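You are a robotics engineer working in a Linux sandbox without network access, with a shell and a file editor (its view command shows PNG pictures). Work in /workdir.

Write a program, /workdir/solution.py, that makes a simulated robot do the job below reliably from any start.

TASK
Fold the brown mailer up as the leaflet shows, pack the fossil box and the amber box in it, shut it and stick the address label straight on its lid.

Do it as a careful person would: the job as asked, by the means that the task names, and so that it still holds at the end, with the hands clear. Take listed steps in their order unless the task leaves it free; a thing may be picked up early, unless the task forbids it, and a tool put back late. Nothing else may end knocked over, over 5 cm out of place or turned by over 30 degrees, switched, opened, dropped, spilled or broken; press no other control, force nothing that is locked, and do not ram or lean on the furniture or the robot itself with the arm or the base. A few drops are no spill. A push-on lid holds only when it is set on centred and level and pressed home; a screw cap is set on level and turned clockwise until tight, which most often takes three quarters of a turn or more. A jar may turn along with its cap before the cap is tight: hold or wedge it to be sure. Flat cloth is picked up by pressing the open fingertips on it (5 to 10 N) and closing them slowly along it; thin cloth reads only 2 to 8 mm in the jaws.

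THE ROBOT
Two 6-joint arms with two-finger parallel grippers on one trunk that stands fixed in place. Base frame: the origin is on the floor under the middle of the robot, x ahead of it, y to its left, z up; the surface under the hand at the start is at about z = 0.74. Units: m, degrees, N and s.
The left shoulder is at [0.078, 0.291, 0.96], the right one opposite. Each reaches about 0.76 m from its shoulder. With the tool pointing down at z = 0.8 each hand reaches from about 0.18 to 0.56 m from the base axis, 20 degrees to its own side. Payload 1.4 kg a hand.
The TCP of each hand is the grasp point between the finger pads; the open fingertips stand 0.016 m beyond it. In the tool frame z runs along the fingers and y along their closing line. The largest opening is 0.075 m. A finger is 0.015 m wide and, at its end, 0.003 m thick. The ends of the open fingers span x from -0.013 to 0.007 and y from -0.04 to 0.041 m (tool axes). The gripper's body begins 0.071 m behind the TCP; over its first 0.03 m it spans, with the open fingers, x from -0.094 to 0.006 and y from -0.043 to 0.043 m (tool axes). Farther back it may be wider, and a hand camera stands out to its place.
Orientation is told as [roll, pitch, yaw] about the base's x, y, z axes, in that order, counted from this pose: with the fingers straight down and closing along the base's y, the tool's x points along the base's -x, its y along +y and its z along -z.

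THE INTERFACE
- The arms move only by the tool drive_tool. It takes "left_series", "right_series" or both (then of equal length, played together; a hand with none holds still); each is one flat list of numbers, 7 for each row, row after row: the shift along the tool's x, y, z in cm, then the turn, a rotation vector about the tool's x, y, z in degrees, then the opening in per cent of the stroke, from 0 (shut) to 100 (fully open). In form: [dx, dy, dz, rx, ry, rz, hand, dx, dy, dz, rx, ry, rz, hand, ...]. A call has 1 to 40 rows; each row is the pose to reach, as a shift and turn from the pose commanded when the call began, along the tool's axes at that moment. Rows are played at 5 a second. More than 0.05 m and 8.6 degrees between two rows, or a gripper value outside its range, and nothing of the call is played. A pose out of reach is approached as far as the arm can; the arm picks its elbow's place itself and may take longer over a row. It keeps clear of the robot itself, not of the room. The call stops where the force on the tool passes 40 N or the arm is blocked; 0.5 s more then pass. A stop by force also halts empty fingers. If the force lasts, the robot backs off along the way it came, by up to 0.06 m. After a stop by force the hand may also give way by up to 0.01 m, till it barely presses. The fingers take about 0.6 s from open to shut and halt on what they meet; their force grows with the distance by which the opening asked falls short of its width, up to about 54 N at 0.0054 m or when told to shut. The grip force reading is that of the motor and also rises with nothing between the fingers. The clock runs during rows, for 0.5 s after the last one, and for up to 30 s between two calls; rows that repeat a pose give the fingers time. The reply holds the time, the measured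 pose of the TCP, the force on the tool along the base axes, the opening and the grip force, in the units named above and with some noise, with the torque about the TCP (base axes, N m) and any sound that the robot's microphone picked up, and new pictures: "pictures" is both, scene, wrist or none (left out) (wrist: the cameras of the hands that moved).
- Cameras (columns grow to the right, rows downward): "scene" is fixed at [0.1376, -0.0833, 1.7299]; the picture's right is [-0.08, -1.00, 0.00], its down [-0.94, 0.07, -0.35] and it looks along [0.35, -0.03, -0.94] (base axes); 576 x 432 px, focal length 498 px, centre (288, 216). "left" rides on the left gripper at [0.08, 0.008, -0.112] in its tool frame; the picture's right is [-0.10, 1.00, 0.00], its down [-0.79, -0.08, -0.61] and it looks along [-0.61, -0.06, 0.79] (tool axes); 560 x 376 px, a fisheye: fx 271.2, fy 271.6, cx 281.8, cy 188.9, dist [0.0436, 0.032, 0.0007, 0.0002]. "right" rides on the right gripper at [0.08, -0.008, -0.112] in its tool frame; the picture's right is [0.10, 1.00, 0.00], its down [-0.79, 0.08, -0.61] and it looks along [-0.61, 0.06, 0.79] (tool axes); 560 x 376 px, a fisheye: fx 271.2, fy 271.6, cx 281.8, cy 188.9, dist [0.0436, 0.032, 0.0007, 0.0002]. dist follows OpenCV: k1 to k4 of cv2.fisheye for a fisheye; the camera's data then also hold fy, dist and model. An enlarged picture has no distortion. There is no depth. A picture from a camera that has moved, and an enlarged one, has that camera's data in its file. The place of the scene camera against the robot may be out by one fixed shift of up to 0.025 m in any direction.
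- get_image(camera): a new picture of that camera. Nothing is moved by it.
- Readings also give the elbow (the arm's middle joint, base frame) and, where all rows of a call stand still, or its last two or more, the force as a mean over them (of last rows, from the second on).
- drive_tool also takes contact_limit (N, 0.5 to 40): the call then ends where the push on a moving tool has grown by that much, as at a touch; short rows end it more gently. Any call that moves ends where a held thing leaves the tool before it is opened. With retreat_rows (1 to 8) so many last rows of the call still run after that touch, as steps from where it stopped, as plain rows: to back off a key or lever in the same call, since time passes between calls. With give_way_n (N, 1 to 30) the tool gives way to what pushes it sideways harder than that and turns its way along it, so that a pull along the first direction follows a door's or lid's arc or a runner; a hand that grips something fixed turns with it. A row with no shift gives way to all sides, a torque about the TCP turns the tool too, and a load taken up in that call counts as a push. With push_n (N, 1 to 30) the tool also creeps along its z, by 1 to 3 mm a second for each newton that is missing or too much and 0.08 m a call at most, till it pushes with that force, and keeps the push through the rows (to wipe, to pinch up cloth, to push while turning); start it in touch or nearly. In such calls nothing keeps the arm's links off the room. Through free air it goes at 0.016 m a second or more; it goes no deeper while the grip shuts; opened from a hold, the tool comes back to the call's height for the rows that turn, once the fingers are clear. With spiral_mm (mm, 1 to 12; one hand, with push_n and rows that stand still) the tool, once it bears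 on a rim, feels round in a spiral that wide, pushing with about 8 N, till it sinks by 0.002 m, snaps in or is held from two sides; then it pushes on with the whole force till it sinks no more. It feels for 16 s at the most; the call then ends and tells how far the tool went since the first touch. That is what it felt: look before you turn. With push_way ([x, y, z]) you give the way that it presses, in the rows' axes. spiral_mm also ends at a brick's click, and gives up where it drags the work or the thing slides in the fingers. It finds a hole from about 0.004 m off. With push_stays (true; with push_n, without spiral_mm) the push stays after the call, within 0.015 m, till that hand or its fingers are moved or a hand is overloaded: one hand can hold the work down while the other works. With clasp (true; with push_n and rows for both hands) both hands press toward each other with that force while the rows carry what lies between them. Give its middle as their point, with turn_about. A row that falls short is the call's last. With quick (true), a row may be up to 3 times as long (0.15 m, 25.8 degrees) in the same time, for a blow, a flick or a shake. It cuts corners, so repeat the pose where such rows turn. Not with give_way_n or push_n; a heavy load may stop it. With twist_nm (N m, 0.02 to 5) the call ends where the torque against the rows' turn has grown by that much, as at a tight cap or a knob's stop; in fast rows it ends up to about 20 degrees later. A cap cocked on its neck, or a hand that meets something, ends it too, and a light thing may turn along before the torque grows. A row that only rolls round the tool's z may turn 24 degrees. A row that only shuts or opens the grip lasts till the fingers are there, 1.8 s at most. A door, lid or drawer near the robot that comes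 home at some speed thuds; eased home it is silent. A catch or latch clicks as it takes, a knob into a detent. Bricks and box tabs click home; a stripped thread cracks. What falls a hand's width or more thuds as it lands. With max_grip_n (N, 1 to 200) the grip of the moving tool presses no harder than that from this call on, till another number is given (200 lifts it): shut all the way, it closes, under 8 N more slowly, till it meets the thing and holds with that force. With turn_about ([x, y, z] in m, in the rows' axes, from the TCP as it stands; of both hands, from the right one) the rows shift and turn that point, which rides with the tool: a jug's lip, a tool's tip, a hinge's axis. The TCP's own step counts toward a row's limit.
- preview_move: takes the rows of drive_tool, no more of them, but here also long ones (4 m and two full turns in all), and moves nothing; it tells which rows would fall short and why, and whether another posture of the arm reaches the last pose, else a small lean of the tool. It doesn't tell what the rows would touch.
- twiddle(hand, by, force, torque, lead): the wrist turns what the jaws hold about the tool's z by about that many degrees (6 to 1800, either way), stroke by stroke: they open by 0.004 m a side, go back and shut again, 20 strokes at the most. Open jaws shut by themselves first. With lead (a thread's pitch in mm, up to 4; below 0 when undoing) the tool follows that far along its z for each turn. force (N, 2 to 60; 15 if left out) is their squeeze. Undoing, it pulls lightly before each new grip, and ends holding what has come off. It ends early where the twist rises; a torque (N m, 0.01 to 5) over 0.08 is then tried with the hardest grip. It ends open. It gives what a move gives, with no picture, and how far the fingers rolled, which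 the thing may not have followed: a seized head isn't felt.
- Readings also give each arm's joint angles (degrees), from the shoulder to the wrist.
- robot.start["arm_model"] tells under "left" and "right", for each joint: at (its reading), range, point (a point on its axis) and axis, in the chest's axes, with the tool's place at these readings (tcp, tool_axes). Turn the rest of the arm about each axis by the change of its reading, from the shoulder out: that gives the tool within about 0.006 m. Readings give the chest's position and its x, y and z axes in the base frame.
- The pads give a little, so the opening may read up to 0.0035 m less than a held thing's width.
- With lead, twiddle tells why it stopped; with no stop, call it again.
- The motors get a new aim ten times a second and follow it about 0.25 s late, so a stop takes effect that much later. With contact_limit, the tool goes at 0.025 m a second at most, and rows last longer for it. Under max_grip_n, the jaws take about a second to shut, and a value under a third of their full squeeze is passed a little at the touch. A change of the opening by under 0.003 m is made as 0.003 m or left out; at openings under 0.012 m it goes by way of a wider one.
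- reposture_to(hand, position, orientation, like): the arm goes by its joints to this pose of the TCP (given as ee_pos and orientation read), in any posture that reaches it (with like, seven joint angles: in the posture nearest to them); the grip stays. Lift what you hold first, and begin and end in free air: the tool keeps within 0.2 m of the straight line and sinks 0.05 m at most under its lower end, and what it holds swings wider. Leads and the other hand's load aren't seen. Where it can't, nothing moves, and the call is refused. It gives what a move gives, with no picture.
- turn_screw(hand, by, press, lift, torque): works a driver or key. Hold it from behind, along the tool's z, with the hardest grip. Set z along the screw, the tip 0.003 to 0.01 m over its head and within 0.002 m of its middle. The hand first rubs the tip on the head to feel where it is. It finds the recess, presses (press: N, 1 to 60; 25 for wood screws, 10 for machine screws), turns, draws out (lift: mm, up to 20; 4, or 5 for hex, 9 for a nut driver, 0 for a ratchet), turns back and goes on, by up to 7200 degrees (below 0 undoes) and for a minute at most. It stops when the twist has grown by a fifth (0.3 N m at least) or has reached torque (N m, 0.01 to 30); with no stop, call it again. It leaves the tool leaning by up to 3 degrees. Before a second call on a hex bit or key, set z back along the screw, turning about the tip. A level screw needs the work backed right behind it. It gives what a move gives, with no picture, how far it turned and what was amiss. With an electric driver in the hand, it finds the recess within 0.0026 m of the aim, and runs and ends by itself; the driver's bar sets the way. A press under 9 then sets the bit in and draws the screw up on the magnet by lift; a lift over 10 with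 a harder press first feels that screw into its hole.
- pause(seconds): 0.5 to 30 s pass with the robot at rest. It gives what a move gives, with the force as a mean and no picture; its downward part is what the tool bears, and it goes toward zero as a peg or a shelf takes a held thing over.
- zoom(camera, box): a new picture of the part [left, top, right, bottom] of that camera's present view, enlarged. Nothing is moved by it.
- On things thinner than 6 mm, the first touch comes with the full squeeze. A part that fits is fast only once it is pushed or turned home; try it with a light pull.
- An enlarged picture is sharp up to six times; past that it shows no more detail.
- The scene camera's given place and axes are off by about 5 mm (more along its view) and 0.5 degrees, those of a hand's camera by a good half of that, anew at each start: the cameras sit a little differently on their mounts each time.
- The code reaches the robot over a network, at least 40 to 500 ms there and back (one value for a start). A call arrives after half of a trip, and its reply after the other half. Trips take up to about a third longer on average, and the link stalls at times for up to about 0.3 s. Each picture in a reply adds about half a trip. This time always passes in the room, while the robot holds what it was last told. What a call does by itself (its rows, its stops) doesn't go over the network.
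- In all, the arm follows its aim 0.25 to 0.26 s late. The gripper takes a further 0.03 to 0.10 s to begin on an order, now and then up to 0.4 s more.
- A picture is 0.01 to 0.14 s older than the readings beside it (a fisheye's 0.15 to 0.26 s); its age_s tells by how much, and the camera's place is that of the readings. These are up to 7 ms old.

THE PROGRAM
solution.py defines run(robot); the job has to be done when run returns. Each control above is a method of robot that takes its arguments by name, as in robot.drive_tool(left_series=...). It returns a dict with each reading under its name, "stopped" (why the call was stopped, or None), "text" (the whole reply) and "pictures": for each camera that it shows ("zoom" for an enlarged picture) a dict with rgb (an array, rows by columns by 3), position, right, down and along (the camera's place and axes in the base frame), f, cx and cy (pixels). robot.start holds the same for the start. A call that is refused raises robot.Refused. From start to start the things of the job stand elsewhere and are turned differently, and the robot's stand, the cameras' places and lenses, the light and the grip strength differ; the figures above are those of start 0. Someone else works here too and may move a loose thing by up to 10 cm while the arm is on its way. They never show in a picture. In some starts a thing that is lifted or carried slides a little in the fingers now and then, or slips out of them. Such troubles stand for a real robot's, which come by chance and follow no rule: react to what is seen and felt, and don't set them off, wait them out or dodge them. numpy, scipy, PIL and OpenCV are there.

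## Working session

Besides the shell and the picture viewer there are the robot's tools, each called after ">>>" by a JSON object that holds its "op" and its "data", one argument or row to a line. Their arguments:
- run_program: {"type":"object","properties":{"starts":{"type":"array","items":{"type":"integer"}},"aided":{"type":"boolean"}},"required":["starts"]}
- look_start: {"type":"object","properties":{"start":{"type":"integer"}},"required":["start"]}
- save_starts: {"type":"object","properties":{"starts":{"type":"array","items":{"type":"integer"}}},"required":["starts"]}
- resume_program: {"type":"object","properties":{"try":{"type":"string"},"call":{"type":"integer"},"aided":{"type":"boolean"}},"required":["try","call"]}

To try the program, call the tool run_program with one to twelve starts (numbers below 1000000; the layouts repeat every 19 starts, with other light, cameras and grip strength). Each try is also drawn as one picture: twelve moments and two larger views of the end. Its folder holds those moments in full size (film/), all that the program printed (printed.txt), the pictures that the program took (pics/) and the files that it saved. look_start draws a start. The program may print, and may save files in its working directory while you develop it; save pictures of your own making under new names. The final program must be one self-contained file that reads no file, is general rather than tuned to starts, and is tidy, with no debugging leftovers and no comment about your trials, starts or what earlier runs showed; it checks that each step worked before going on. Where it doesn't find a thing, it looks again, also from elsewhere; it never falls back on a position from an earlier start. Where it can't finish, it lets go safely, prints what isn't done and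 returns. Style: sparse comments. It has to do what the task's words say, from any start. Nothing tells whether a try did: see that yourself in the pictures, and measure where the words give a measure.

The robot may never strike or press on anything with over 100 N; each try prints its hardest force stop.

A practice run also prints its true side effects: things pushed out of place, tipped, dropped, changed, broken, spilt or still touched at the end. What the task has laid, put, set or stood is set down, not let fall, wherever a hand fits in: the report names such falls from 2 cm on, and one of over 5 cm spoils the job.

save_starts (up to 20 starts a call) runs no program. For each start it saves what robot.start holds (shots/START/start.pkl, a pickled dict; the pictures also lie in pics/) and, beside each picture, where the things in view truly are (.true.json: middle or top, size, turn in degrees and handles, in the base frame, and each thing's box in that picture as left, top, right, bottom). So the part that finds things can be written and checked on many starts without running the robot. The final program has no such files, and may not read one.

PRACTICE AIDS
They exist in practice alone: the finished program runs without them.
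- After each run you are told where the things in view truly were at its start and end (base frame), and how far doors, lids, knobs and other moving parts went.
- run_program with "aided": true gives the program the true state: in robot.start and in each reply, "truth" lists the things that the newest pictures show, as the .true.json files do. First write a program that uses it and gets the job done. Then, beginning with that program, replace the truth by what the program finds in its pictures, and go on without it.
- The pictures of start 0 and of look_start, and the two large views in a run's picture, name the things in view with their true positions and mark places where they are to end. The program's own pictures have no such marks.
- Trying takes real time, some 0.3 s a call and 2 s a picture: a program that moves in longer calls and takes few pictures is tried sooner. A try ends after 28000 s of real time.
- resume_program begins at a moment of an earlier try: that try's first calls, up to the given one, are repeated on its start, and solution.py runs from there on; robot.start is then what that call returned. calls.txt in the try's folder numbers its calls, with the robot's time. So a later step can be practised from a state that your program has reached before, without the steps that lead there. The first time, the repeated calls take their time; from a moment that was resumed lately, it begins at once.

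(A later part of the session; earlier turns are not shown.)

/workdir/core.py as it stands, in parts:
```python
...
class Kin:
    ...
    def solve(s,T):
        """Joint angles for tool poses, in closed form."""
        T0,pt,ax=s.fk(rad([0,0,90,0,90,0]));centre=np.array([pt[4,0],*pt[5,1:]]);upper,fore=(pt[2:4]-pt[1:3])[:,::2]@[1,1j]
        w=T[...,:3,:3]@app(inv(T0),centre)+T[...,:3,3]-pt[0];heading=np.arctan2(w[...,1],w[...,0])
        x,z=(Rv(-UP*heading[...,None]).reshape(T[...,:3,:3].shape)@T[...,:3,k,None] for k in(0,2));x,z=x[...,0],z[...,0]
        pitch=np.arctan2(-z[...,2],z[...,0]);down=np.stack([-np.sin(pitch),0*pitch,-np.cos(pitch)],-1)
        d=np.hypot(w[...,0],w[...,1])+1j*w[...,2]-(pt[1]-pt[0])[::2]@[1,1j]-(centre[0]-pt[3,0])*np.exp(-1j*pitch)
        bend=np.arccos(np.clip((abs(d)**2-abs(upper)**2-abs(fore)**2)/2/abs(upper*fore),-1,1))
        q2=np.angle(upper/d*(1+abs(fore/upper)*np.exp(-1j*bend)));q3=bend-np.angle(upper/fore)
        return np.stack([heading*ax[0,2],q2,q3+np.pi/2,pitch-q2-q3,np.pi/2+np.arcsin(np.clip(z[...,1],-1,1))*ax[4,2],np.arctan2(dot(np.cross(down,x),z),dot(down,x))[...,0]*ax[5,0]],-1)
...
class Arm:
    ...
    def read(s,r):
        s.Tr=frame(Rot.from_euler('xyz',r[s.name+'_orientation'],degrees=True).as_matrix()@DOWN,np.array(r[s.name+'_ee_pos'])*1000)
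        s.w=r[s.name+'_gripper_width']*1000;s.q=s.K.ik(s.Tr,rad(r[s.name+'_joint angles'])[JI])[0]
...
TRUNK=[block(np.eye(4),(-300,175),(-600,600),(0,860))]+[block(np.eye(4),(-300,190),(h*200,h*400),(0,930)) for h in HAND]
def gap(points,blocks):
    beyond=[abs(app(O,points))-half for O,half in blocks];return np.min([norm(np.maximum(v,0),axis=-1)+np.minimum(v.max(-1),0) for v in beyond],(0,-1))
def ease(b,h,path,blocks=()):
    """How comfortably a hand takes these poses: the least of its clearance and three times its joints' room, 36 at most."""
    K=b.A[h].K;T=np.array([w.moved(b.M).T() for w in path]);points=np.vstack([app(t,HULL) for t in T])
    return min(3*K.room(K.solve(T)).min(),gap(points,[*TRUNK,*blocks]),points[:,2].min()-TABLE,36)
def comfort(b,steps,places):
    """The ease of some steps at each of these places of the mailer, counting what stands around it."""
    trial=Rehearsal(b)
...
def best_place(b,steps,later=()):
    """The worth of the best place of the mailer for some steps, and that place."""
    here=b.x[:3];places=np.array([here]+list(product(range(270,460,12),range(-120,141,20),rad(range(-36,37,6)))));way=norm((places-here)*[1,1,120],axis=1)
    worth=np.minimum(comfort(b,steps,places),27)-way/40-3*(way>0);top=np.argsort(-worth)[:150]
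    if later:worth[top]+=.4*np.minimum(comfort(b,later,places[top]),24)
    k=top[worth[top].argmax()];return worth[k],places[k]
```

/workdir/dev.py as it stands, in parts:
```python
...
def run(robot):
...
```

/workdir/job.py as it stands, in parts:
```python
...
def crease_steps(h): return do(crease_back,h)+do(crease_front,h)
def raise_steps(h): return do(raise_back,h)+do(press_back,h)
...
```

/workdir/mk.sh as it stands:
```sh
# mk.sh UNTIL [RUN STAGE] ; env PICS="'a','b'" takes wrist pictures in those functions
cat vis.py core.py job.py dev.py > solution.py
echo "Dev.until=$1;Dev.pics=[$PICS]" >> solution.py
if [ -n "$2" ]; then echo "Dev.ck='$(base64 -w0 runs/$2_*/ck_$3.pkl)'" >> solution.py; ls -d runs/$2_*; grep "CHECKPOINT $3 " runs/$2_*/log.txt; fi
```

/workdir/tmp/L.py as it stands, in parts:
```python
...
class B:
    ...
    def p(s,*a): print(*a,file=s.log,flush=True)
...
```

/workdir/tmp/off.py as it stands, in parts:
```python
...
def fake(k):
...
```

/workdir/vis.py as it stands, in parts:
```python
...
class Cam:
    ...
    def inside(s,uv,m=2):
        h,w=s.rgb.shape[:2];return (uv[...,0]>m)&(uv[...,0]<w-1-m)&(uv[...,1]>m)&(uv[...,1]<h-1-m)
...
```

```bash
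cd /workdir && sed -n 192,216p job.py; cat tmp/t5.py tmp/off.py; cat sum.sh show.sh; nproc; free -g
```

```text
    b.move(h,held(10,80,70,6),step=8);b.move(h,held(10,80,70),hold=3);check_pinch(b,h,1,6)
    b.move(h,[held(16,82,190),held(35,90,190),held(55,97,200),held(70,101,210),held(80,104,230)],step=8);b.wait(3)
    b.move(h,[held(60,85,100),held(40,65,0),held(40,65,0,24),held(40,65,0,24,85)],step=12);b.move(h,b.now(h).but(U(-25)*[1,45*h,45]))
    b.expect(10,h,outer=40,top=20);b.expect(3,h,inner=1);b.look(h);b.survey()
def roll_side(b,h):
    """Stands the outer wall up and turns the inner wall over it with the open fingers."""
    a0=b.angle(h,'outer');p0=b.angle(h,'top')+b.angle(h,'inner')
    def spot(outer,phi,r,off=0):
        top=min(phi-min(8,(phi-p0)/4),95);corner=SIDE+59.1*U(outer);return corner,corner+6.8*U(outer+top)+(r-6.8)*U(outer+phi)+(2.5+off)*U(outer+phi-90)
    def push(outer,phi,r,off=0):
        corner,p=spot(outer,phi,r,off);F=np.linalg.solve([np.cross([1,0,0],p-c)[1:] for c in(SIDE,corner)],[200*(outer-a0)/(90-a0),80*min(1,(phi-p0)/28)])
        return W(h,p,(0,SIDE_PITCH,-42),44,-1,[0,*F])
    def turn(phi,r,F):
        back=np.array([SIDE[0],87.2,35]);d=spot(90,phi,r)[1]-back;return W(h,back,(0,SIDE_PITCH,-np.degrees(np.arctan2(d[2],-d[1]))),norm(d),1,[0,*F])
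    b.move(h,[push(a0,p0,70,25),push(a0,p0,22,14)],step=15,free=1)
    b.move(h,[push(a0,p0,22),push((a0+90)/2,p0+11,23),push(89,52,25),push(90,68,26),push(90,82,28)],step=7)
    b.move(h,[turn(95,28,(-3,-2.7)),turn(115,29,(-4,-3)),turn(135,30,(-4.5,-3)),turn(155,32,(-4.5,-3))],step=7)
def lock_side(b,h):
    """Pinches both walls and pushes the inner one down until its tabs click into the floor."""
    at=lambda z,g,F=(0,0,0),Y=82.2,roll=0:W(h,(SIDE[0],Y,z),(0,SIDE_PITCH,roll),g,0,F);b.clicks=0
    b.move(h,[at(30,24,(0,-3,-6),76,4),at(12,28,(0,-3,-11),74,4),at(12,28,(0,-3,0),74,4)],step=4);b.move(h,at(14,0,(0,0,0),82,4),hold=6)
    b.move(h,at(14,0),max_grip_n=11,hold=3);b.move(h,at(12,0,(7,0,-26)),hold=10);b.move(h,at(7,0,(4,0,-20)),max_grip_n=200,hold=3)
    w=at(9,0);b.move(h,[w,w.but(UP*3,g=26)],hold=2);b.move(h,w.but([-25,0,75],g=26),step=12);b.aside(h)
def close_side(b,h): lift_side(b,h);roll_side(b,h);lock_side(b,h)
def side_steps(h): return [partial(step,h=h) for step in(back_ear,front_ear,close_side)]
exec(open('/workdir/tmp/off.py').read());best_place=_best
def go(b,steps,later=lambda h:[]):
    h=handier(b,steps,later);w,p=best_place(b,steps(h),steps(h)+later(h));b.x[:3]=p;print('|%2d %4d %4d %3d :%3d'%(h,*(p*[1,1,57.3]),comfort(b,steps(h),p[None])[0]),end=' ');return h
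for k in range(19):
    b=fake(k);t=time.time();print('%2d'%k,'%4d %4d %3d'%tuple(b.x[:3]*[1,1,57.3]),'bd %.1f %d %4d %3d'%b.board,end=' ')
    go(b,crease_steps,raise_steps);b.expect(1,back=22,front=14);go(b,raise_steps);b.expect(1,back=84);h=go(b,front_steps,lambda h:front_steps(h)+side_steps(h))
    b.fix(front=90);go(b,lambda _:side_steps(h));b.fix(h,outer=90,top=82,inner=98,earF=90,earB=90,back=89);go(b,lambda _:do(take_front,h)+side_steps(-h));print(round(time.time()-t))
import sys,pickle,json,glob,os
os.chdir('/workdir/tmp')
exec(''.join(open('/workdir/'+f).read() for f in('vis.py','core.py','job.py','dev.py')));Dev.log=sys.stdout
def fake(k):
    st=pickle.load(open(f'/workdir/shots/{k}/start.pkl','rb'));T={}
    for f in glob.glob(f'/workdir/shots/{k}/pics/*.true.json'):
        for x in json.load(open(f))['things']:T[x['name']]=x
    b=Rig(type('R',(),dict(start=st,Refused=KeyError)));c=lambda n:np.array(T[n]['centre'][:2])*1000;b.x[:3]=*c('brown mailer'),rad(T['brown mailer']['yaw']+90)
    spot=lambda found:frame(Rz(found[3]),[*found[1:3],TABLE]);one,two=c(FOSSIL),c(AMBER);f=spot_board(b.eye,b.eye.T);b.board=f
    tray=spot([0,*(one+two)/2,np.degrees(np.arctan2(*(one-two)[::-1]))]);feeder=spot([0,*c(LABEL),T[LABEL]['yaw']+90]);board=spot(f)@frame(Ry(15))
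    b.obstacles=[block(tray,(-105,105),(-55,55),(-50,22)),block(feeder,(-14,105),(-60,60),(-50,75)),block(feeder,(-38,0),(-50,50),(70,78)),block(board,(0,200),(-210,210),(-50,330))];b.edge=b.x[0]-190;b.T=T
    return b
def load(run,k):return restore(None,pickle.load(open(glob.glob(f'/workdir/runs/{run}_*/ck_{k}.pkl')[0],'rb')))
# sum.sh N : stage summary of the last N runs
for d in $(ls -d runs/* | tail -${1:-1}); do echo "== $d"; grep -E "^\*|TEXT|REFUSED|FAILED${2:+|$2}" $d/log.txt | grep -v "held thing left" | cut -c1-200; done
# show.sh pattern ncols scale nlast
d=$(ls -d runs/* | tail -1); echo $d; cat $d/log.txt
python3 mont.py tmp/a.png ${2:-4} ${3:-.5} $(ls $d/pics/*$1.png | grep -v /000_ | tail -${4:-12})
2
               total        used        free      shared  buff/cache   available
Mem:               3           0           3           0           0           3
Swap:              0           0           0
```

```bash
cd /workdir && sed -i 's/(Rv(-UP\*heading\[\.\.\.,None\])\.reshape/(Rv(-UP*heading.reshape(-1,1)).reshape/' core.py && grep -n "heading.reshape" core.py | cut -c1-120 && time python3 tmp/t5.py
```

```text
24:        x,z=(Rv(-UP*heading.reshape(-1,1)).reshape(T[...,:3,:3].shape)@T[...,:3,k,None] for k in(0,2));x,z=x[...,0],z
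Still running in the background as job /tmp/bash_jobs.1000/6032267af731 (pid 2591).
```

```bash
cat /tmp/bash_jobs.1000/6032267af731/stdout /tmp/bash_jobs.1000/6032267af731/stderr; top -b -n1 | head -12
```

```text
24:        x,z=(Rv(-UP*heading.reshape(-1,1)).reshape(T[...,:3,:3].shape)@T[...,:3,k,None] for k in(0,2));x,z=x[...,0],z
top - 03:23:13 up  1:39,  0 users,  load average: 1.00, 0.88, 0.49
Tasks: 83 total, 2 running, 81 sleep, 0 d-sleep, 0 stopped, 0 zombie
%Cpu(s): 51.2 us,  0.0 sy,  0.0 ni, 46.3 id,  0.0 wa,  0.0 hi,  0.0 si,  2.4 st 
MiB Mem :   3984.7 total,   3602.7 free,    425.4 used,    160.7 buff/cache     
MiB Swap:      0.0 total,      0.0 free,      0.0 used.   3559.3 avail Mem 

  PID USER      PR  NI    VIRT    RES    SHR S  %CPU  %MEM     TIME+ COMMAND
 2596 agent     20   0  629016 173112  50248 R  98.9   4.2   9:46.73 python3.13
    1 root      10 -10   65596  13456  10132 S   0.0   0.3   0:17.09 process_a+
    2 root      20   0       0      0      0 S   0.0   0.0   0:00.00 kthreadd
    3 root      20   0       0      0      0 S   0.0   0.0   0:00.00 pool_work+
    4 root       0 -20       0      0      0 I   0.0   0.0   0:00.00 kworker/R+
```

```bash
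cd /workdir && kill -- -$(cat /tmp/bash_jobs.1000/6032267af731/pid); cat > tmp/t6.py <<'E'
exec(open('/workdir/tmp/off.py').read());best_place=_best
import cProfile,pstats
b=fake(15)
cProfile.run('print(best_place(b,crease_steps(-1),crease_steps(-1)+raise_steps(-1)))','/tmp/p.out')
pstats.Stats('/tmp/p.out').sort_stats('cumtime').print_stats(12)
E
timeout 100 python3 tmp/t6.py | cut -c1-150
```

```text
(np.float64(31.803668924911243), array([378. , -20. ,  -0.4]))
Tue Dec 29 03:23:21 2026    /tmp/p.out

         107995 function calls (107992 primitive calls) in 1.552 seconds

   Ordered by: cumulative time
   List reduced from 258 to 12 due to restriction <12>

   ncalls  tottime  percall  cumtime  percall filename:lineno(function)
        1    0.000    0.000    1.552    1.552 {built-in method builtins.exec}
        1    0.000    0.000    1.552    1.552 <string>:1(<module>)
        1    0.001    0.001    1.552    1.552 <string>:510(best_place)
        2    0.024    0.012    1.549    0.775 <string>:496(comfort)
       80    0.138    0.002    1.210    0.015 <string>:490(gap)
      742    0.906    0.001    0.906    0.001 {method 'reduce' of 'numpy.ufunc' objects}
      280    0.001    0.000    0.630    0.002 {method 'max' of 'numpy.ndarray' objects}
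     1148    0.133    0.000    0.133    0.000 <string>:19(app)
        4    0.033    0.008    0.093    0.023 <string>:308(solve)
      257    0.002    0.000    0.081    0.000 <string>:603(frame)
```

```bash
cd /workdir && python3 - <<'E'
s=open('core.py').read()
old=s[s.index('def gap('):s.index('def ease(')]
new='''def gap(points,blocks):
    """The least distance of some points from any of these blocks, below 0 inside."""
    points=np.moveaxis(points,-1,0).astype('f4',order='C');least=np.inf
    for O,half in blocks:
        x,y,z=(abs(np.tensordot(row[:3],points,1)+row[3])-size for row,size in zip(O[:3].astype('f4'),half.astype('f4')))
        least=np.minimum(least,np.maximum(np.maximum(x,y),z).min(-1))
    return least
'''
s=s.replace(old,new)
open('core.py','w').write(s)
E
timeout 100 python3 tmp/t6.py | cut -c1-150 | head -14; time timeout 500 python3 -u tmp/t5.py
```

```text
(np.float64(31.803668924911243), array([378. , -20. ,  -0.4]))
Tue Dec 29 03:23:29 2026    /tmp/p.out

         129875 function calls (129872 primitive calls) in 0.367 seconds

   Ordered by: cumulative time
   List reduced from 265 to 12 due to restriction <12>

   ncalls  tottime  percall  cumtime  percall filename:lineno(function)
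        1    0.000    0.000    0.367    0.367 {built-in method builtins.exec}
        1    0.000    0.000    0.367    0.367 <string>:1(<module>)
        1    0.001    0.001    0.366    0.366 <string>:515(best_place)
        2    0.026    0.013    0.364    0.182 <string>:501(comfort)
        4    0.033    0.008    0.093    0.023 <string>:308(solve)
 0  432  -33 -20 bd 0.9 699   25  12 |-1  366    0 -18 : 27 | 1  378    0  24 : 29 | 1  438  -20  12 : 35 | 1  438  -20  12 : 28 | 1  426   20  12 : 28 6
 1  402    4 -35 bd 0.8 702   28   6 |-1  366   60 -24 : 33 |-1  366   60 -24 : 28 |-1  450   80 -18 : 30 | 1  450   80 -18 : 27 | 1  450   60 -12 : 27 7
 2  372   57 -25 bd 0.7 672  121  -9 | 1  366   60  24 : 29 | 1  366   60  24 : 18 |-1  450   80 -24 : 29 | 1  318  100  24 : 17 | 1  366   40  -6 : 28 7
 3  395  -11  28 bd 0.8 696  142  -3 | 1  395  -11  28 : 36 | 1  395  -11  28 : 33 | 1  438  -20  12 : 36 | 1  438  -20  12 : 35 | 1  438   20  18 : 29 6
 4  250   80 -24 bd 0.6 663   31   9 |-1  318   80 -12 : 30 |-1  342   80 -18 : 30 |-1  426   80 -12 : 27 | 1  426   80 -12 : 36 | 1  426   80 -12 : 25 6
 5  400  -51 -31 bd 0.8 723   55  18 |-1  402    0 -30 : 31 |-1  402    0 -30 : 30 |-1  426    0 -12 : 34 | 1  426    0 -12 : 25 | 1  426    0 -12 : 25 7
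 6  313   94  28 bd 0.7 600   97 -12 |-1  306   80 -12 : 22 |-1  306   80 -12 : 21 |-1  438  100 -18 : 34 | 1  426  120 -18 : 16 | 1  438   60 -12 : 31 7
 7  242  -12  14 bd 0.5 576    1  -9 |-1  294   20  -6 : 18 | 1  318  -60  12 : 21 | 1  426  -40   6 : 33 | 1  426  -40   6 : 36 | 1  414   20   0 : 27 7
 8  336   -3   7 bd 0.8 636   46  -3 |-1  318   60 -12 : 34 |-1  318   60 -12 : 21 | 1  450   20  18 : 29 | 1  438   20  12 : 31 | 1  438   60   0 : 27 7
 9  462  128   5 bd 0.9 768  184  -9 |-1  378  120 -30 : 34 |-1  378  120 -30 : 26 |-1  426  120 -12 : 27 | 1  426  120 -12 : 32 | 1  426  100  -6 : 34 5
10  338   67 -20 bd 0.8 651   19  12 |-1  338   67 -20 : 19 |-1  342   80 -18 : 28 |-1  426  100 -18 : 31 | 1  330  140  30 : 25 | 1  390   60   0 : 28 6
11  329  -50  19 bd 0.5 609  -35   0 | 1  318  -60  12 : 29 | 1  342  -60  18 : 31 | 1  426  -60  18 : 27 | 1  414  -80  12 : 25 | 1  378  -20   6 : 27 7
12  475  -48  -5 bd 0.8 765   58   6 | 1  390   20  24 : 30 | 1  402   20  30 : 23 | 1  438    0  12 : 29 | 1  438    0  12 : 29 | 1  390   60  18 : 27 6
13  353   64 -35 bd 0.8 675   67  -9 |-1  318   80 -12 : 33 |-1  342   80 -18 : 30 |-1  450   80 -24 : 30 | 1  354  100  18 : 28 | 1  390   60   0 : 28 7
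14  350  -80   9 bd 0.8 690  -65  15 | 1  318  -60  12 : 34 | 1  378    0  24 : 30 | 1  438  -20  12 : 28 | 1  438  -20  12 : 28 | 1  438   40   6 : 31 7
15  359  -15   9 bd 0.9 696    4  12 | 1  354  -40  18 : 36 | 1  366  -40  24 : 32 | 1  426  -60  12 : 31 | 1  426  -60  12 : 25 | 1  426  -20  12 : 32 7
16  285 -122 -10 bd 0.7 666 -107  -6 | 1  318 -100  12 : 28 | 1  342  -80  18 : 30 | 1  426  -80  12 : 30 | 1  426  -80  12 : 36 | 1  426  -20   6 : 28 7
17  281   47  30 bd 0.8 591  -62   6 | 1  306  -20   6 : 21 |-1  330   60 -18 : 21 | 1  450   60  18 : 28 | 1  450   60  18 : 23 | 1  426  100   6 : 28 7
18  463  -18  11 bd 0.9 768   58  -3 | 1  414  -20  30 : 29 | 1  414  -20  30 : 24 | 1  438  -20  12 : 34 | 1  438  -20  12 : 32 | 1  426   40  12 : 30 6
real	2m10.665s
user	2m48.054s
sys	0m4.339s
```

```bash
cd /workdir && bash mk.sh None
```

```text
(no output)
```

>>> {"op": "run_program", "data": {
  "starts": [15],
  "aided": true
}}

```text
start 15: the program ran to its end; ended at 190 s after 88 calls; force stops 0; side effects: swap box front is still touched; picture: runs/076_start15/film.png
truly, at the start (base frame, m): brown mailer middle [0.359, -0.015, 0.741], turned -81.0 degrees; fossil box middle [0.484, 0.263, 0.753], turned -87.0 degrees; brown mailer inside top [0.363, -0.015, 0.743], turned -81.0 degrees; amber box middle [0.388, 0.258, 0.753], turned -87.0 degrees; address label middle [0.444, -0.408, 0.815], turned -64.0 degrees; brown mailer right front ear middle [0.295, -0.133, 0.741], turned to -0.0 degrees (shut 90.0, open 0.0); brown mailer left inner wall middle [0.33, 0.163, 0.741], turned to 0.0 degrees (shut 90.0, open 0.0); brown mailer right outer wall middle [0.378, -0.129, 0.741], turned to -0.0 degrees (shut 90.0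, open 0.0); brown mailer left wall top middle [0.335, 0.131, 0.741], turned to 0.0 degrees (shut 90.0, open 0.0); brown mailer right wall top middle [0.383, -0.162, 0.741], turned to 0.0 degrees (shut 90.0, open 0.0); brown mailer left outer wall middle [0.341, 0.099, 0.741], turned to -0.0 degrees (shut 90.0, open 0.0); brown mailer front wall middle [0.277, -0.028, 0.741], turned to 0.0 degrees (shut 90.0, open 0.0); brown mailer right inner wall middle [0.388, -0.194, 0.741], turned to 0.0 degrees (shut 90.0, open 0.0); swap tray middle [0.436, 0.26, 0.746], turned -87.0 degrees; brown mailer left back ear middle [0.423, 0.103, 0.741], turned to 0.0 degrees (shut 90.0, open 0.0); brown mailer right back ear middle [0.457, -0.107, 0.741], turned to 0.0 degrees (shut 90.0, open 0.0)
truly, at the end (base frame, m): brown mailer middle [0.376, -0.041, 0.742], turned -70.0 degrees; fossil box middle [0.484, 0.263, 0.753], turned -87.0 degrees; brown mailer inside top [0.379, -0.04, 0.743], turned -70.0 degrees; amber box middle [0.388, 0.258, 0.753], turned -87.0 degrees; address label middle [0.444, -0.408, 0.815], turned -64.0 degrees; brown mailer front wall middle [0.298, -0.07, 0.741], turned to 0.0 degrees (shut 90.0, open 0.0); brown mailer left front ear middle [0.262, 0.029, 0.742], turned to 0.0 degrees (shut 90.0, open 0.0); brown mailer right front ear middle [0.336, -0.17, 0.742], turned to 0.0 degrees (shut 90.0, open 0.0); brown mailer left outer wall middle [0.336, 0.067, 0.742], turned to 0.2 degrees (shut 90.0, open 0.0); brown mailer right outer wall middle [0.416, -0.15, 0.742], turned to 0.2 degrees (shut 90.0, open 0.0); brown mailer back wall middle [0.453, -0.013, 0.751], turned to 17.8 degrees (shut 90.0, open 0.0); brown mailer left wall top middle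 [0.324, 0.098, 0.742], turned to -0.0 degrees (shut 90.0, open 0.0); brown mailer right wall top middle [0.427, -0.181, 0.742], turned to -0.0 degrees (shut 90.0, open 0.0); brown mailer left back ear middle [0.415, 0.086, 0.75], turned to -0.0 degrees (shut 90.0, open 0.0); brown mailer right back ear middle [0.488, -0.113, 0.75], turned to -0.0 degrees (shut 90.0, open 0.0); brown mailer left inner wall middle [0.313, 0.128, 0.742], turned to -0.0 degrees (shut 90.0, open 0.0)
truly, parts that move: brown mailer right front ear turns from 90 (shut) to 0 (open) degrees: -0 at the start, -0 to -0 on the way, 0 at the end; brown mailer left inner wall turns from 90 (shut) to 0 (open) degrees: 0 at the start, 0 to 0 on the way, -0 at the end; brown mailer right outer wall turns from 90 (shut) to 0 (open) degrees: -0 at the start, -0 to 2.5 on the way, 0.2 at the end; brown mailer left wall top turns from 90 (shut) to 0 (open) degrees: 0 at the start, 0 to 0 on the way, -0 at the end; brown mailer right wall top turns from 90 (shut) to 0 (open) degrees: 0 at the start, -0.2 to 0 on the way, -0 at the end; brown mailer left outer wall turns from 90 (shut) to 0 (open) degrees: -0 at the start, -0 to 2.5 on the way, 0.2 at the end; brown mailer front wall turns from 90 (shut) to 0 (open) degrees: 0 at the start, 0 to 15.3 on the way, 0 at the end; brown mailer right inner wall turns from 90 (shut) to 0 (open) degrees: 0 at the start, 0 to 0.2 on the way, 0 at the end
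making room: row 1 steps farther than a row can; nothing moved
creasing the front wall: a hand could not get to its pose
creasing the front wall: a hand could not get to its pose
creasing the front wall: a hand could not get to its pose
```

```bash
cd /workdir && d=$(ls -d runs/* | tail -1); cut -c1-170 $d/log.txt | tail -70
```

```text
   REFUSED row 1 steps farther than a row can; nothing moved
* TROUBLE 20 making room : row 1 steps farther than a row can; nothing moved ['<lambda>', 'settle', 'slide', 'go']
   21 recover<crease_walls l [174. 109.   8.] err [3.8 0.1 1.5] F [-0.4 -0.2 -0.2] w 25.0
   23 recover<crease_walls r [ -36. -152.    5.] err [ 2.5 -0.5  1.7] F [ 0.1  0.2 -1. ] w 25.0
 L 26 scene  273/0.88  [369. -39.  20.] err [-5.7  2.5 -0.5] 
 plan [('crease_back', 1), ('crease_front', 1)] 37 [369. -39.  20.] [36. 36.] 0.4
* 26 making room ok [369. -39.  20.] 
   27 press_down<crease_back r [ 0.  5. 43.] err [-1.7  0.3 -0.3] F [ 0.2 -0.1 -0. ] w 29.9
 L 28 right  103/0.87  [369. -38.  19.] err [-6.5  3.6 -0.5] tip [-2.  -2.5 -1.3] 
   29 press_down<crease_back r [ 0.  5. 20.] err [-4.1 -0.2 -0.8] F [ 0.5  0.  -0.1] w 29.9
   30 press_down<crease_back r [0. 5. 5.] err [-2.5  1.2  2.2] F [ 0.6  0.1 -1.4] w 29.9
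   31 press_down<crease_back r [0. 5. 3.] err [-2.3  1.   3.2] F [  3.7   1.3 -17. ] w 29.6
   32 flick<loosen l [209. 101.  35.] err [2.4 0.2 4.2] F [-0.1 -0.3 -1.2] w 29.8
 L 33 left  92/0.57  [371. -40.  19.] err [-3.6  1.6 -0.6] tip [-3.7  0.  -1.8] 
   34 flick<loosen l [209. 101.  12.] err [ 2.2 -1.2  1.9] F [-0.2  0.1 -0.4] w 29.8
   35 flick<loosen l [209. 101.  -2.] err [-0.5  0.7  2.3] F [ 0.2 -0.3 -0.8] w 29.8
   36 flick<loosen l [200.  98.  -2.] err [1.6 0.6 2.9] F [-3.8 -1.6 -2.9] w 30.1
   37 flick<loosen l [164.  99.  98.] err [0.4 0.  0. ] F [-4.4 -1.8 -0.2] w 30.1
   38 flick<loosen l [209. 103.  45.] err [-1.   3.1 -1.2] F [ 0.  -0.4  0.2] w 29.8
 L 39 left  80/0.51  [372. -41.  19.] err [-2.9  1.1 -0.7] tip [ 0.2  1.1 -0.2] back=5(6)
 L 40 scene  171/0.82  [372. -41.  19.] err [-2.5  0.9 -0.6] back=6(6)
   41 under<crease_back l [211. 102.  44.] err [-0.2  0.6  1.3] F [ 0.1 -0.2 -0.4] w 29.8
 L 42 left  86/0.57  [373. -41.  19.] err [-2.4  0.8 -0.6] tip [-0.3  0.4  0. ] back=6(6)
   43 under<crease_back l [211. 102.  22.] err [-0.5  0.5 -0.1] F [ 0.1 -0.1 -0. ] w 29.8
   44 under<crease_back l [211. 102.   7.] err [-1.5  1.5  0.1] F [ 0.2 -0.3 -0.2] w 29.8
   45 under<crease_back l [197.  98.   7.] err [2.9 3.3 0.9] F [-1.6 -1.1  0.3] w 29.9
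   46 under<crease_back l [106.  97. 122.] err [ 6.1 -1.8  6.1] F [-2.4 -1.3 -0.7] w 29.9
   47 let_down<crease_back l [186.  97.  41.] err [ 0.1  0.2 -0.1] F [-0.3 -0.1  0.2] w 30.1
   48 let_down<crease_back l [201. 102.  41.] err [-2.1 -1.2 -0.8] F [0.2 0.3 0.3] w 29.8
 L 49 left  93/0.65  [373. -41.  19.] err [-2.4  0.6 -0.6] tip [-1.   0.8 -0.3] back=21(21)
 L 50 scene  153/0.78  [373. -41.  19.] err [-2.2  0.7 -0.6] back=22(21)
* 50 creasing the back wall ok [373. -41.  19.] back=22(21)
   51 press_down<crease_front r [-68.   8.  43.] err [-2.3  0.4  1. ] F [ 0.3 -0.1 -0.5] w 0.0
 L 52 right  87/0.86  [372. -42.  19.] err [-2.7  0.4 -0.6] tip [ 0.5 -2.4 -0.6] back=22(21)
   53 press_down<crease_front r [-68.   8.  20.] err [-0.4  1.1 -0.2] F [ 0.1 -0.2  0.1] w 0.0
   54 press_down<crease_front r [-68.   8.   5.] err [-0.4  1.6  0.1] F [ 0.1 -0.3 -0. ] w 0.0
   55 press_down<crease_front r [-68.   8.   3.] err [-0.7  0.9  0.6] F [  2.1   0.8 -15.3] w 0.0
   56 under<crease_front l [202. 102.  83.] err [-0.3  0.9 -2.3] F [-0.1  0.   0.6] w 29.8
 L 57 left  99/0.59  [372. -42.  19.] err [-2.5  0.  -0.6] tip [-0.  -0.1  0.1] back=21(21)
   58 under<crease_front l [202. 102.  61.] err [-1.1  1.  -1.4] F [ 0.1 -0.1  0.3] w 29.8
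   59 under<crease_front l [202. 102.  41.] err [ 1.4 -1.6  2.3] F [-0.1  0.1 -0.5] w 29.8
   60 under<crease_front l [187.  97.  41.] err [3.9 1.8 0.3] F [-1.4 -0.6  0.4] w 29.9
   TEXT ['left hand out of reach, approached as far as the arm can: row 13 (row 13: the arm would meet the other arm; short by 0.003 m and 0.0 degrees)']
* TROUBLE 61 creasing the front wall : a hand could not get to its pose ['<lambda>', 'crease_front', 'under', 'move', 'go']
   62 recover<crease_walls l [ 92.  95. 162.] err [-1.1 -0.9  1.9] F [ 0.3 -0.1 -0.7] w 29.8
 L 64 scene  164/0.74  [373. -42.  19.] err [-2.8 -0.3 -0.8] back=21(18)
   65 under<crease_front l [202. 102. 124.] err [-8.7 -7.5  8.4] F [ 1.5  0.7 -2.2] w 30.6
 L 66 left  104/0.68  [374. -42.  19.] err [-2.3 -0.2 -0.8] tip [-0.7 -1.5  1.3] back=20(18)
   67 under<crease_front l [202. 102.  82.] err [-9.5 -9.   7.3] F [ 1.6  1.  -1.9] w 30.6
 L 68 left  112/0.65  [374. -42.  19.] err [-2.2 -0.4 -0.8] tip [-0.1  0.3 -0.5] back=19(18)
   69 under<crease_front l [202. 102.  59.] err [-9.1 -9.6  6.6] F [ 1.6  1.1 -1.7] w 30.6
   70 under<crease_front l [202. 102.  39.] err [ -8.4 -10.6   2.4] F [ 1.3  1.6 -0.3] w 30.6
   71 under<crease_front l [188.  97.  39.] err [-10.3 -11.6  11.2] F [ 1.1  0.7 -2.7] w 30.6
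   TEXT ['left hand out of reach, approached as far as the arm can: row 13 (row 13: the arm would meet the other arm; short by 0.01 m and 1.0 degrees)']
* TROUBLE 72 creasing the front wall : a hand could not get to its pose ['<lambda>', 'crease_front', 'under', 'move', 'go']
   73 recover<crease_walls l [ 89.  85. 175.] err [-0.9 -1.4  6.3] F [ 0.4 -0.6 -2.1] w 30.6
 L 75 scene  172/0.76  [374. -42.  19.] err [-2.4 -0.5 -0.8] back=19(17)
   76 under<crease_front l [205. 102. 116.] err [-2.7 -7.   7.5] F [ 0.6  0.7 -1.8] w 29.8
 L 77 left  97/0.63  [374. -42.  19.] err [-2.2 -0.1 -0.8] tip [-0.7 -1.3  0.3] back=18(17)
   78 under<crease_front l [205. 102.  74.] err [-5.6 -7.7 -1.2] F [0.7 1.4 0.7] w 29.8
 L 79 left  106/0.61  [374. -42.  19.] err [-2.  -0.2 -0.8] tip [-0.9  0.4 -0.6] back=18(17)
   80 under<crease_front l [205. 102.  52.] err [-4.6 -8.7 -2.7] F [0.5 1.7 1.4] w 29.8
   81 under<crease_front l [205. 102.  32.] err [-7.2 -5.4 -0.6] F [0.9 1.  0.3] w 29.8
   82 under<crease_front l [191.  97.  32.] err [ 1.5 -2.5  7.8] F [-0.6 -0.6 -1.9] w 29.9
   TEXT ['left hand out of reach, approached as far as the arm can: row 14 (row 14: the arm would meet the other arm; short by 0.006 m and 1.0 degrees)']
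* TROUBLE 83 creasing the front wall : a hand could not get to its pose ['<lambda>', 'crease_front', 'under', 'move', 'go']
   84 recover<crease_walls l [ 91.  92. 171.] err [-0.4 -1.2  6.8] F [ 0.4 -0.7 -2.4] w 29.8
 L 86 scene  174/0.76  [373. -43.  19.] err [-2.6 -1.6 -0.8] back=19(18)
* END 86 Unfinished('creasing the front wall') [('run', 923), ('crease_walls', 826), ('attempt', 907), ('attempt', 552)]
* truth back=18
```

```bash
cd /workdir && d=$(ls -d runs/* | tail -1); cut -c1-170 $d/log.txt | head -42; ls -la --time-style=full-iso $d | head; ls $d/film; sed -n 58,64p $d/calls.txt | cut -c1-250
```

```text
 L 3 scene  280/0.89  [349. -10.   9.] err [-10.1   4.7  -0. ] 
   4 look_round<loud l [ -4. 140. 110.] err [-1.   0.6 -2. ] F [0.1 0.  1.2] w 74.9
   4 look_round<loud r [  -4. -140.  110.] err [-1.6  1.1 -1.2] F [ 0.2 -0.3  0.5] w 74.6
 L 6 left  130/0.71  [363. -16.   9.] err [ 4.  -0.7 -0.2] tip [-11.6   4.7   3.7] 
 L 8 right  142/0.74  [361. -17.   9.] err [ 2.1 -1.8 -0.2] tip [-2.3 -8.1  0.3] 
   9 look_round<loud l [ 56. 150.  70.] err [-0.8  0.6 -0.8] F [0.  0.  0.3] w 74.9
   9 look_round<loud r [  56. -150.   70.] err [ 0.7  1.5 -1.4] F [-0.3 -0.6  0.9] w 74.6
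 L 10 left  95/0.59  [360. -17.   9.] err [ 1.4 -2.4 -0.2] tip [ 0.6 -1.4  0.7] 
 L 11 right  126/0.79  [357. -17.   9.] err [-2.4 -1.6 -0.5] tip [2.1 3.4 2.7] 
* 11 finding the mailer ok [357. -17.   9.] 
CHECKPOINT 1 call 11 t 16.7 crease_walls
 plan [('crease_back', 1), ('crease_front', 1)] 33 [354. -40.  18.] [-30.  36.] 0.4
 plan [('crease_back', -1), ('crease_front', -1)] 32 [378. -20. -24.] [-30.   30.8] 0.4
 plan [('crease_back', 1), ('crease_front', 1)] 33 [354. -40.  18.] [-30.  36.] 0.4
   12 slide<settle l [175. 105.  60.] err [ 0.4 -0.   2.6] F [ 0.2 -0.2 -0.9] w 0.0
   12 slide<settle r [ -30. -150.   60.] err [-1.4  0.5 -0.7] F [ 0.  -0.2  0.4] w 0.0
 L 13 left  128/0.72  [357. -16.   8.] err [-1.5 -1.2 -0.5] tip [ 0.4  1.8 -1.3] 
 L 14 right  148/0.79  [356. -14.   8.] err [-2.6  0.8 -0.6] tip [ 0.2 -1.7 -1.9] 
   15 slide<settle l [175. 105.  15.] err [0.2 0.6 0.9] F [ 0.1 -0.2 -0.4] w 0.0
   15 slide<settle r [ -30. -150.   15.] err [-0.2  0.6 -1.7] F [-0.7 -0.7  2.3] w 0.0
   16 slide<settle l [175. 105.   2.] err [-2.4  2.2  4.6] F [ 0.9 -0.9 -8.3] w 0.0
   16 slide<settle r [ -30. -150.    2.] err [-4.8 -0.4  4.3] F [  3.   2. -14.] w 0.0
   17 slide<settle l [173. 107.   2.] err [12.2 -2.3  5.2] F [-1.3  0.  -6.4] w 0.0
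   17 slide<settle r [ -35. -150.    2.] err [-10.3  13.4   4. ] F [ 2.  -1.9 -9.9] w 0.0
   18 slide<settle l [173. 107.   2.] err [18.  -4.5  5.5] F [-3.5  0.6 -5.2] w 0.0
   18 slide<settle r [ -35. -150.    2.] err [-9.2 14.9  3.3] F [ 3.2 -4.3 -8.5] w 0.0
   19 slide<settle l [173. 107.   2.] err [14.3 -4.4  5.4] F [-4.9  1.  -5.8] w 0.0
   19 slide<settle r [ -35. -150.    2.] err [1.  1.9 3.5] F [ 3.6 -3.7 -8.9] w 0.0
   20 slide<settle l [173. 107.   2.] err [12.4 -3.6  5.9] F [-5.7  0.9 -6.5] w 0.0
   20 slide<settle r [ -35. -150.    2.] err [ 4.1 -1.8  3.4] F [ 3.7 -2.6 -8.4] w 0.0
   REFUSED row 1 steps farther than a row can; nothing moved
* TROUBLE 20 making room : row 1 steps farther than a row can; nothing moved ['<lambda>', 'settle', 'slide', 'go']
   21 recover<crease_walls l [174. 109.   8.] err [3.8 0.1 1.5] F [-0.4 -0.2 -0.2] w 25.0
   23 recover<crease_walls r [ -36. -152.    5.] err [ 2.5 -0.5  1.7] F [ 0.1  0.2 -1. ] w 25.0
 L 26 scene  273/0.88  [369. -39.  20.] err [-5.7  2.5 -0.5] 
 plan [('crease_back', 1), ('crease_front', 1)] 37 [369. -39.  20.] [36. 36.] 0.4
* 26 making room ok [369. -39.  20.] 
   27 press_down<crease_back r [ 0.  5. 43.] err [-1.7  0.3 -0.3] F [ 0.2 -0.1 -0. ] w 29.9
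 L 28 right  103/0.87  [369. -38.  19.] err [-6.5  3.6 -0.5] tip [-2.  -2.5 -1.3] 
   29 press_down<crease_back r [ 0.  5. 20.] err [-4.1 -0.2 -0.8] F [ 0.5  0.  -0.1] w 29.9
   30 press_down<crease_back r [0. 5. 5.] err [-2.5  1.2  2.2] F [ 0.6  0.1 -1.4] w 29.9
   31 press_down<crease_back r [0. 5. 3.] err [-2.3  1.   3.2] F [  3.7   1.3 -17. ] w 29.6
total 17240
drwxr-xr-x  4 agent agent    4096 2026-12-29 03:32:37.312897707 +0000 .
drwxr-xr-x 79 agent agent    4096 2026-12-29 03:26:22.588881902 +0000 ..
-rw-r--r--  1 agent agent    1783 1970-01-01 00:00:00.000000000 +0000 calls.txt
-rw-r--r--  1 agent agent   68870 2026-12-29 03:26:49.432400891 +0000 ck_1.pkl
drwxr-xr-x  2 agent agent    4096 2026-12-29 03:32:37.284897706 +0000 film
-rw-r--r--  1 agent agent 1337918 1970-01-01 00:00:00.000000000 +0000 film.png
-rw-r--r--  1 agent agent  751500 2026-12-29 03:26:31.029961269 +0000 fit_003.pkl
-rw-r--r--  1 agent agent  636976 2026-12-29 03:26:38.417316523 +0000 fit_006.pkl
-rw-r--r--  1 agent agent  636976 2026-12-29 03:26:41.413995246 +0000 fit_008.pkl
00_0s.png
01_12s.png
02_27s.png
03_45s.png
04_55s.png
05_79s.png
06_90s.png
07_113s.png
08_128s.png
09_154s.png
10_172s.png
11_190s.png
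58 121.8 s drive_tool
59 123.3 s drive_tool
60 124.9 s drive_tool
61 128.2 s drive_tool
62 130.0 s drive_tool
63 136.3 s drive_tool
64 136.4 s zoom
```

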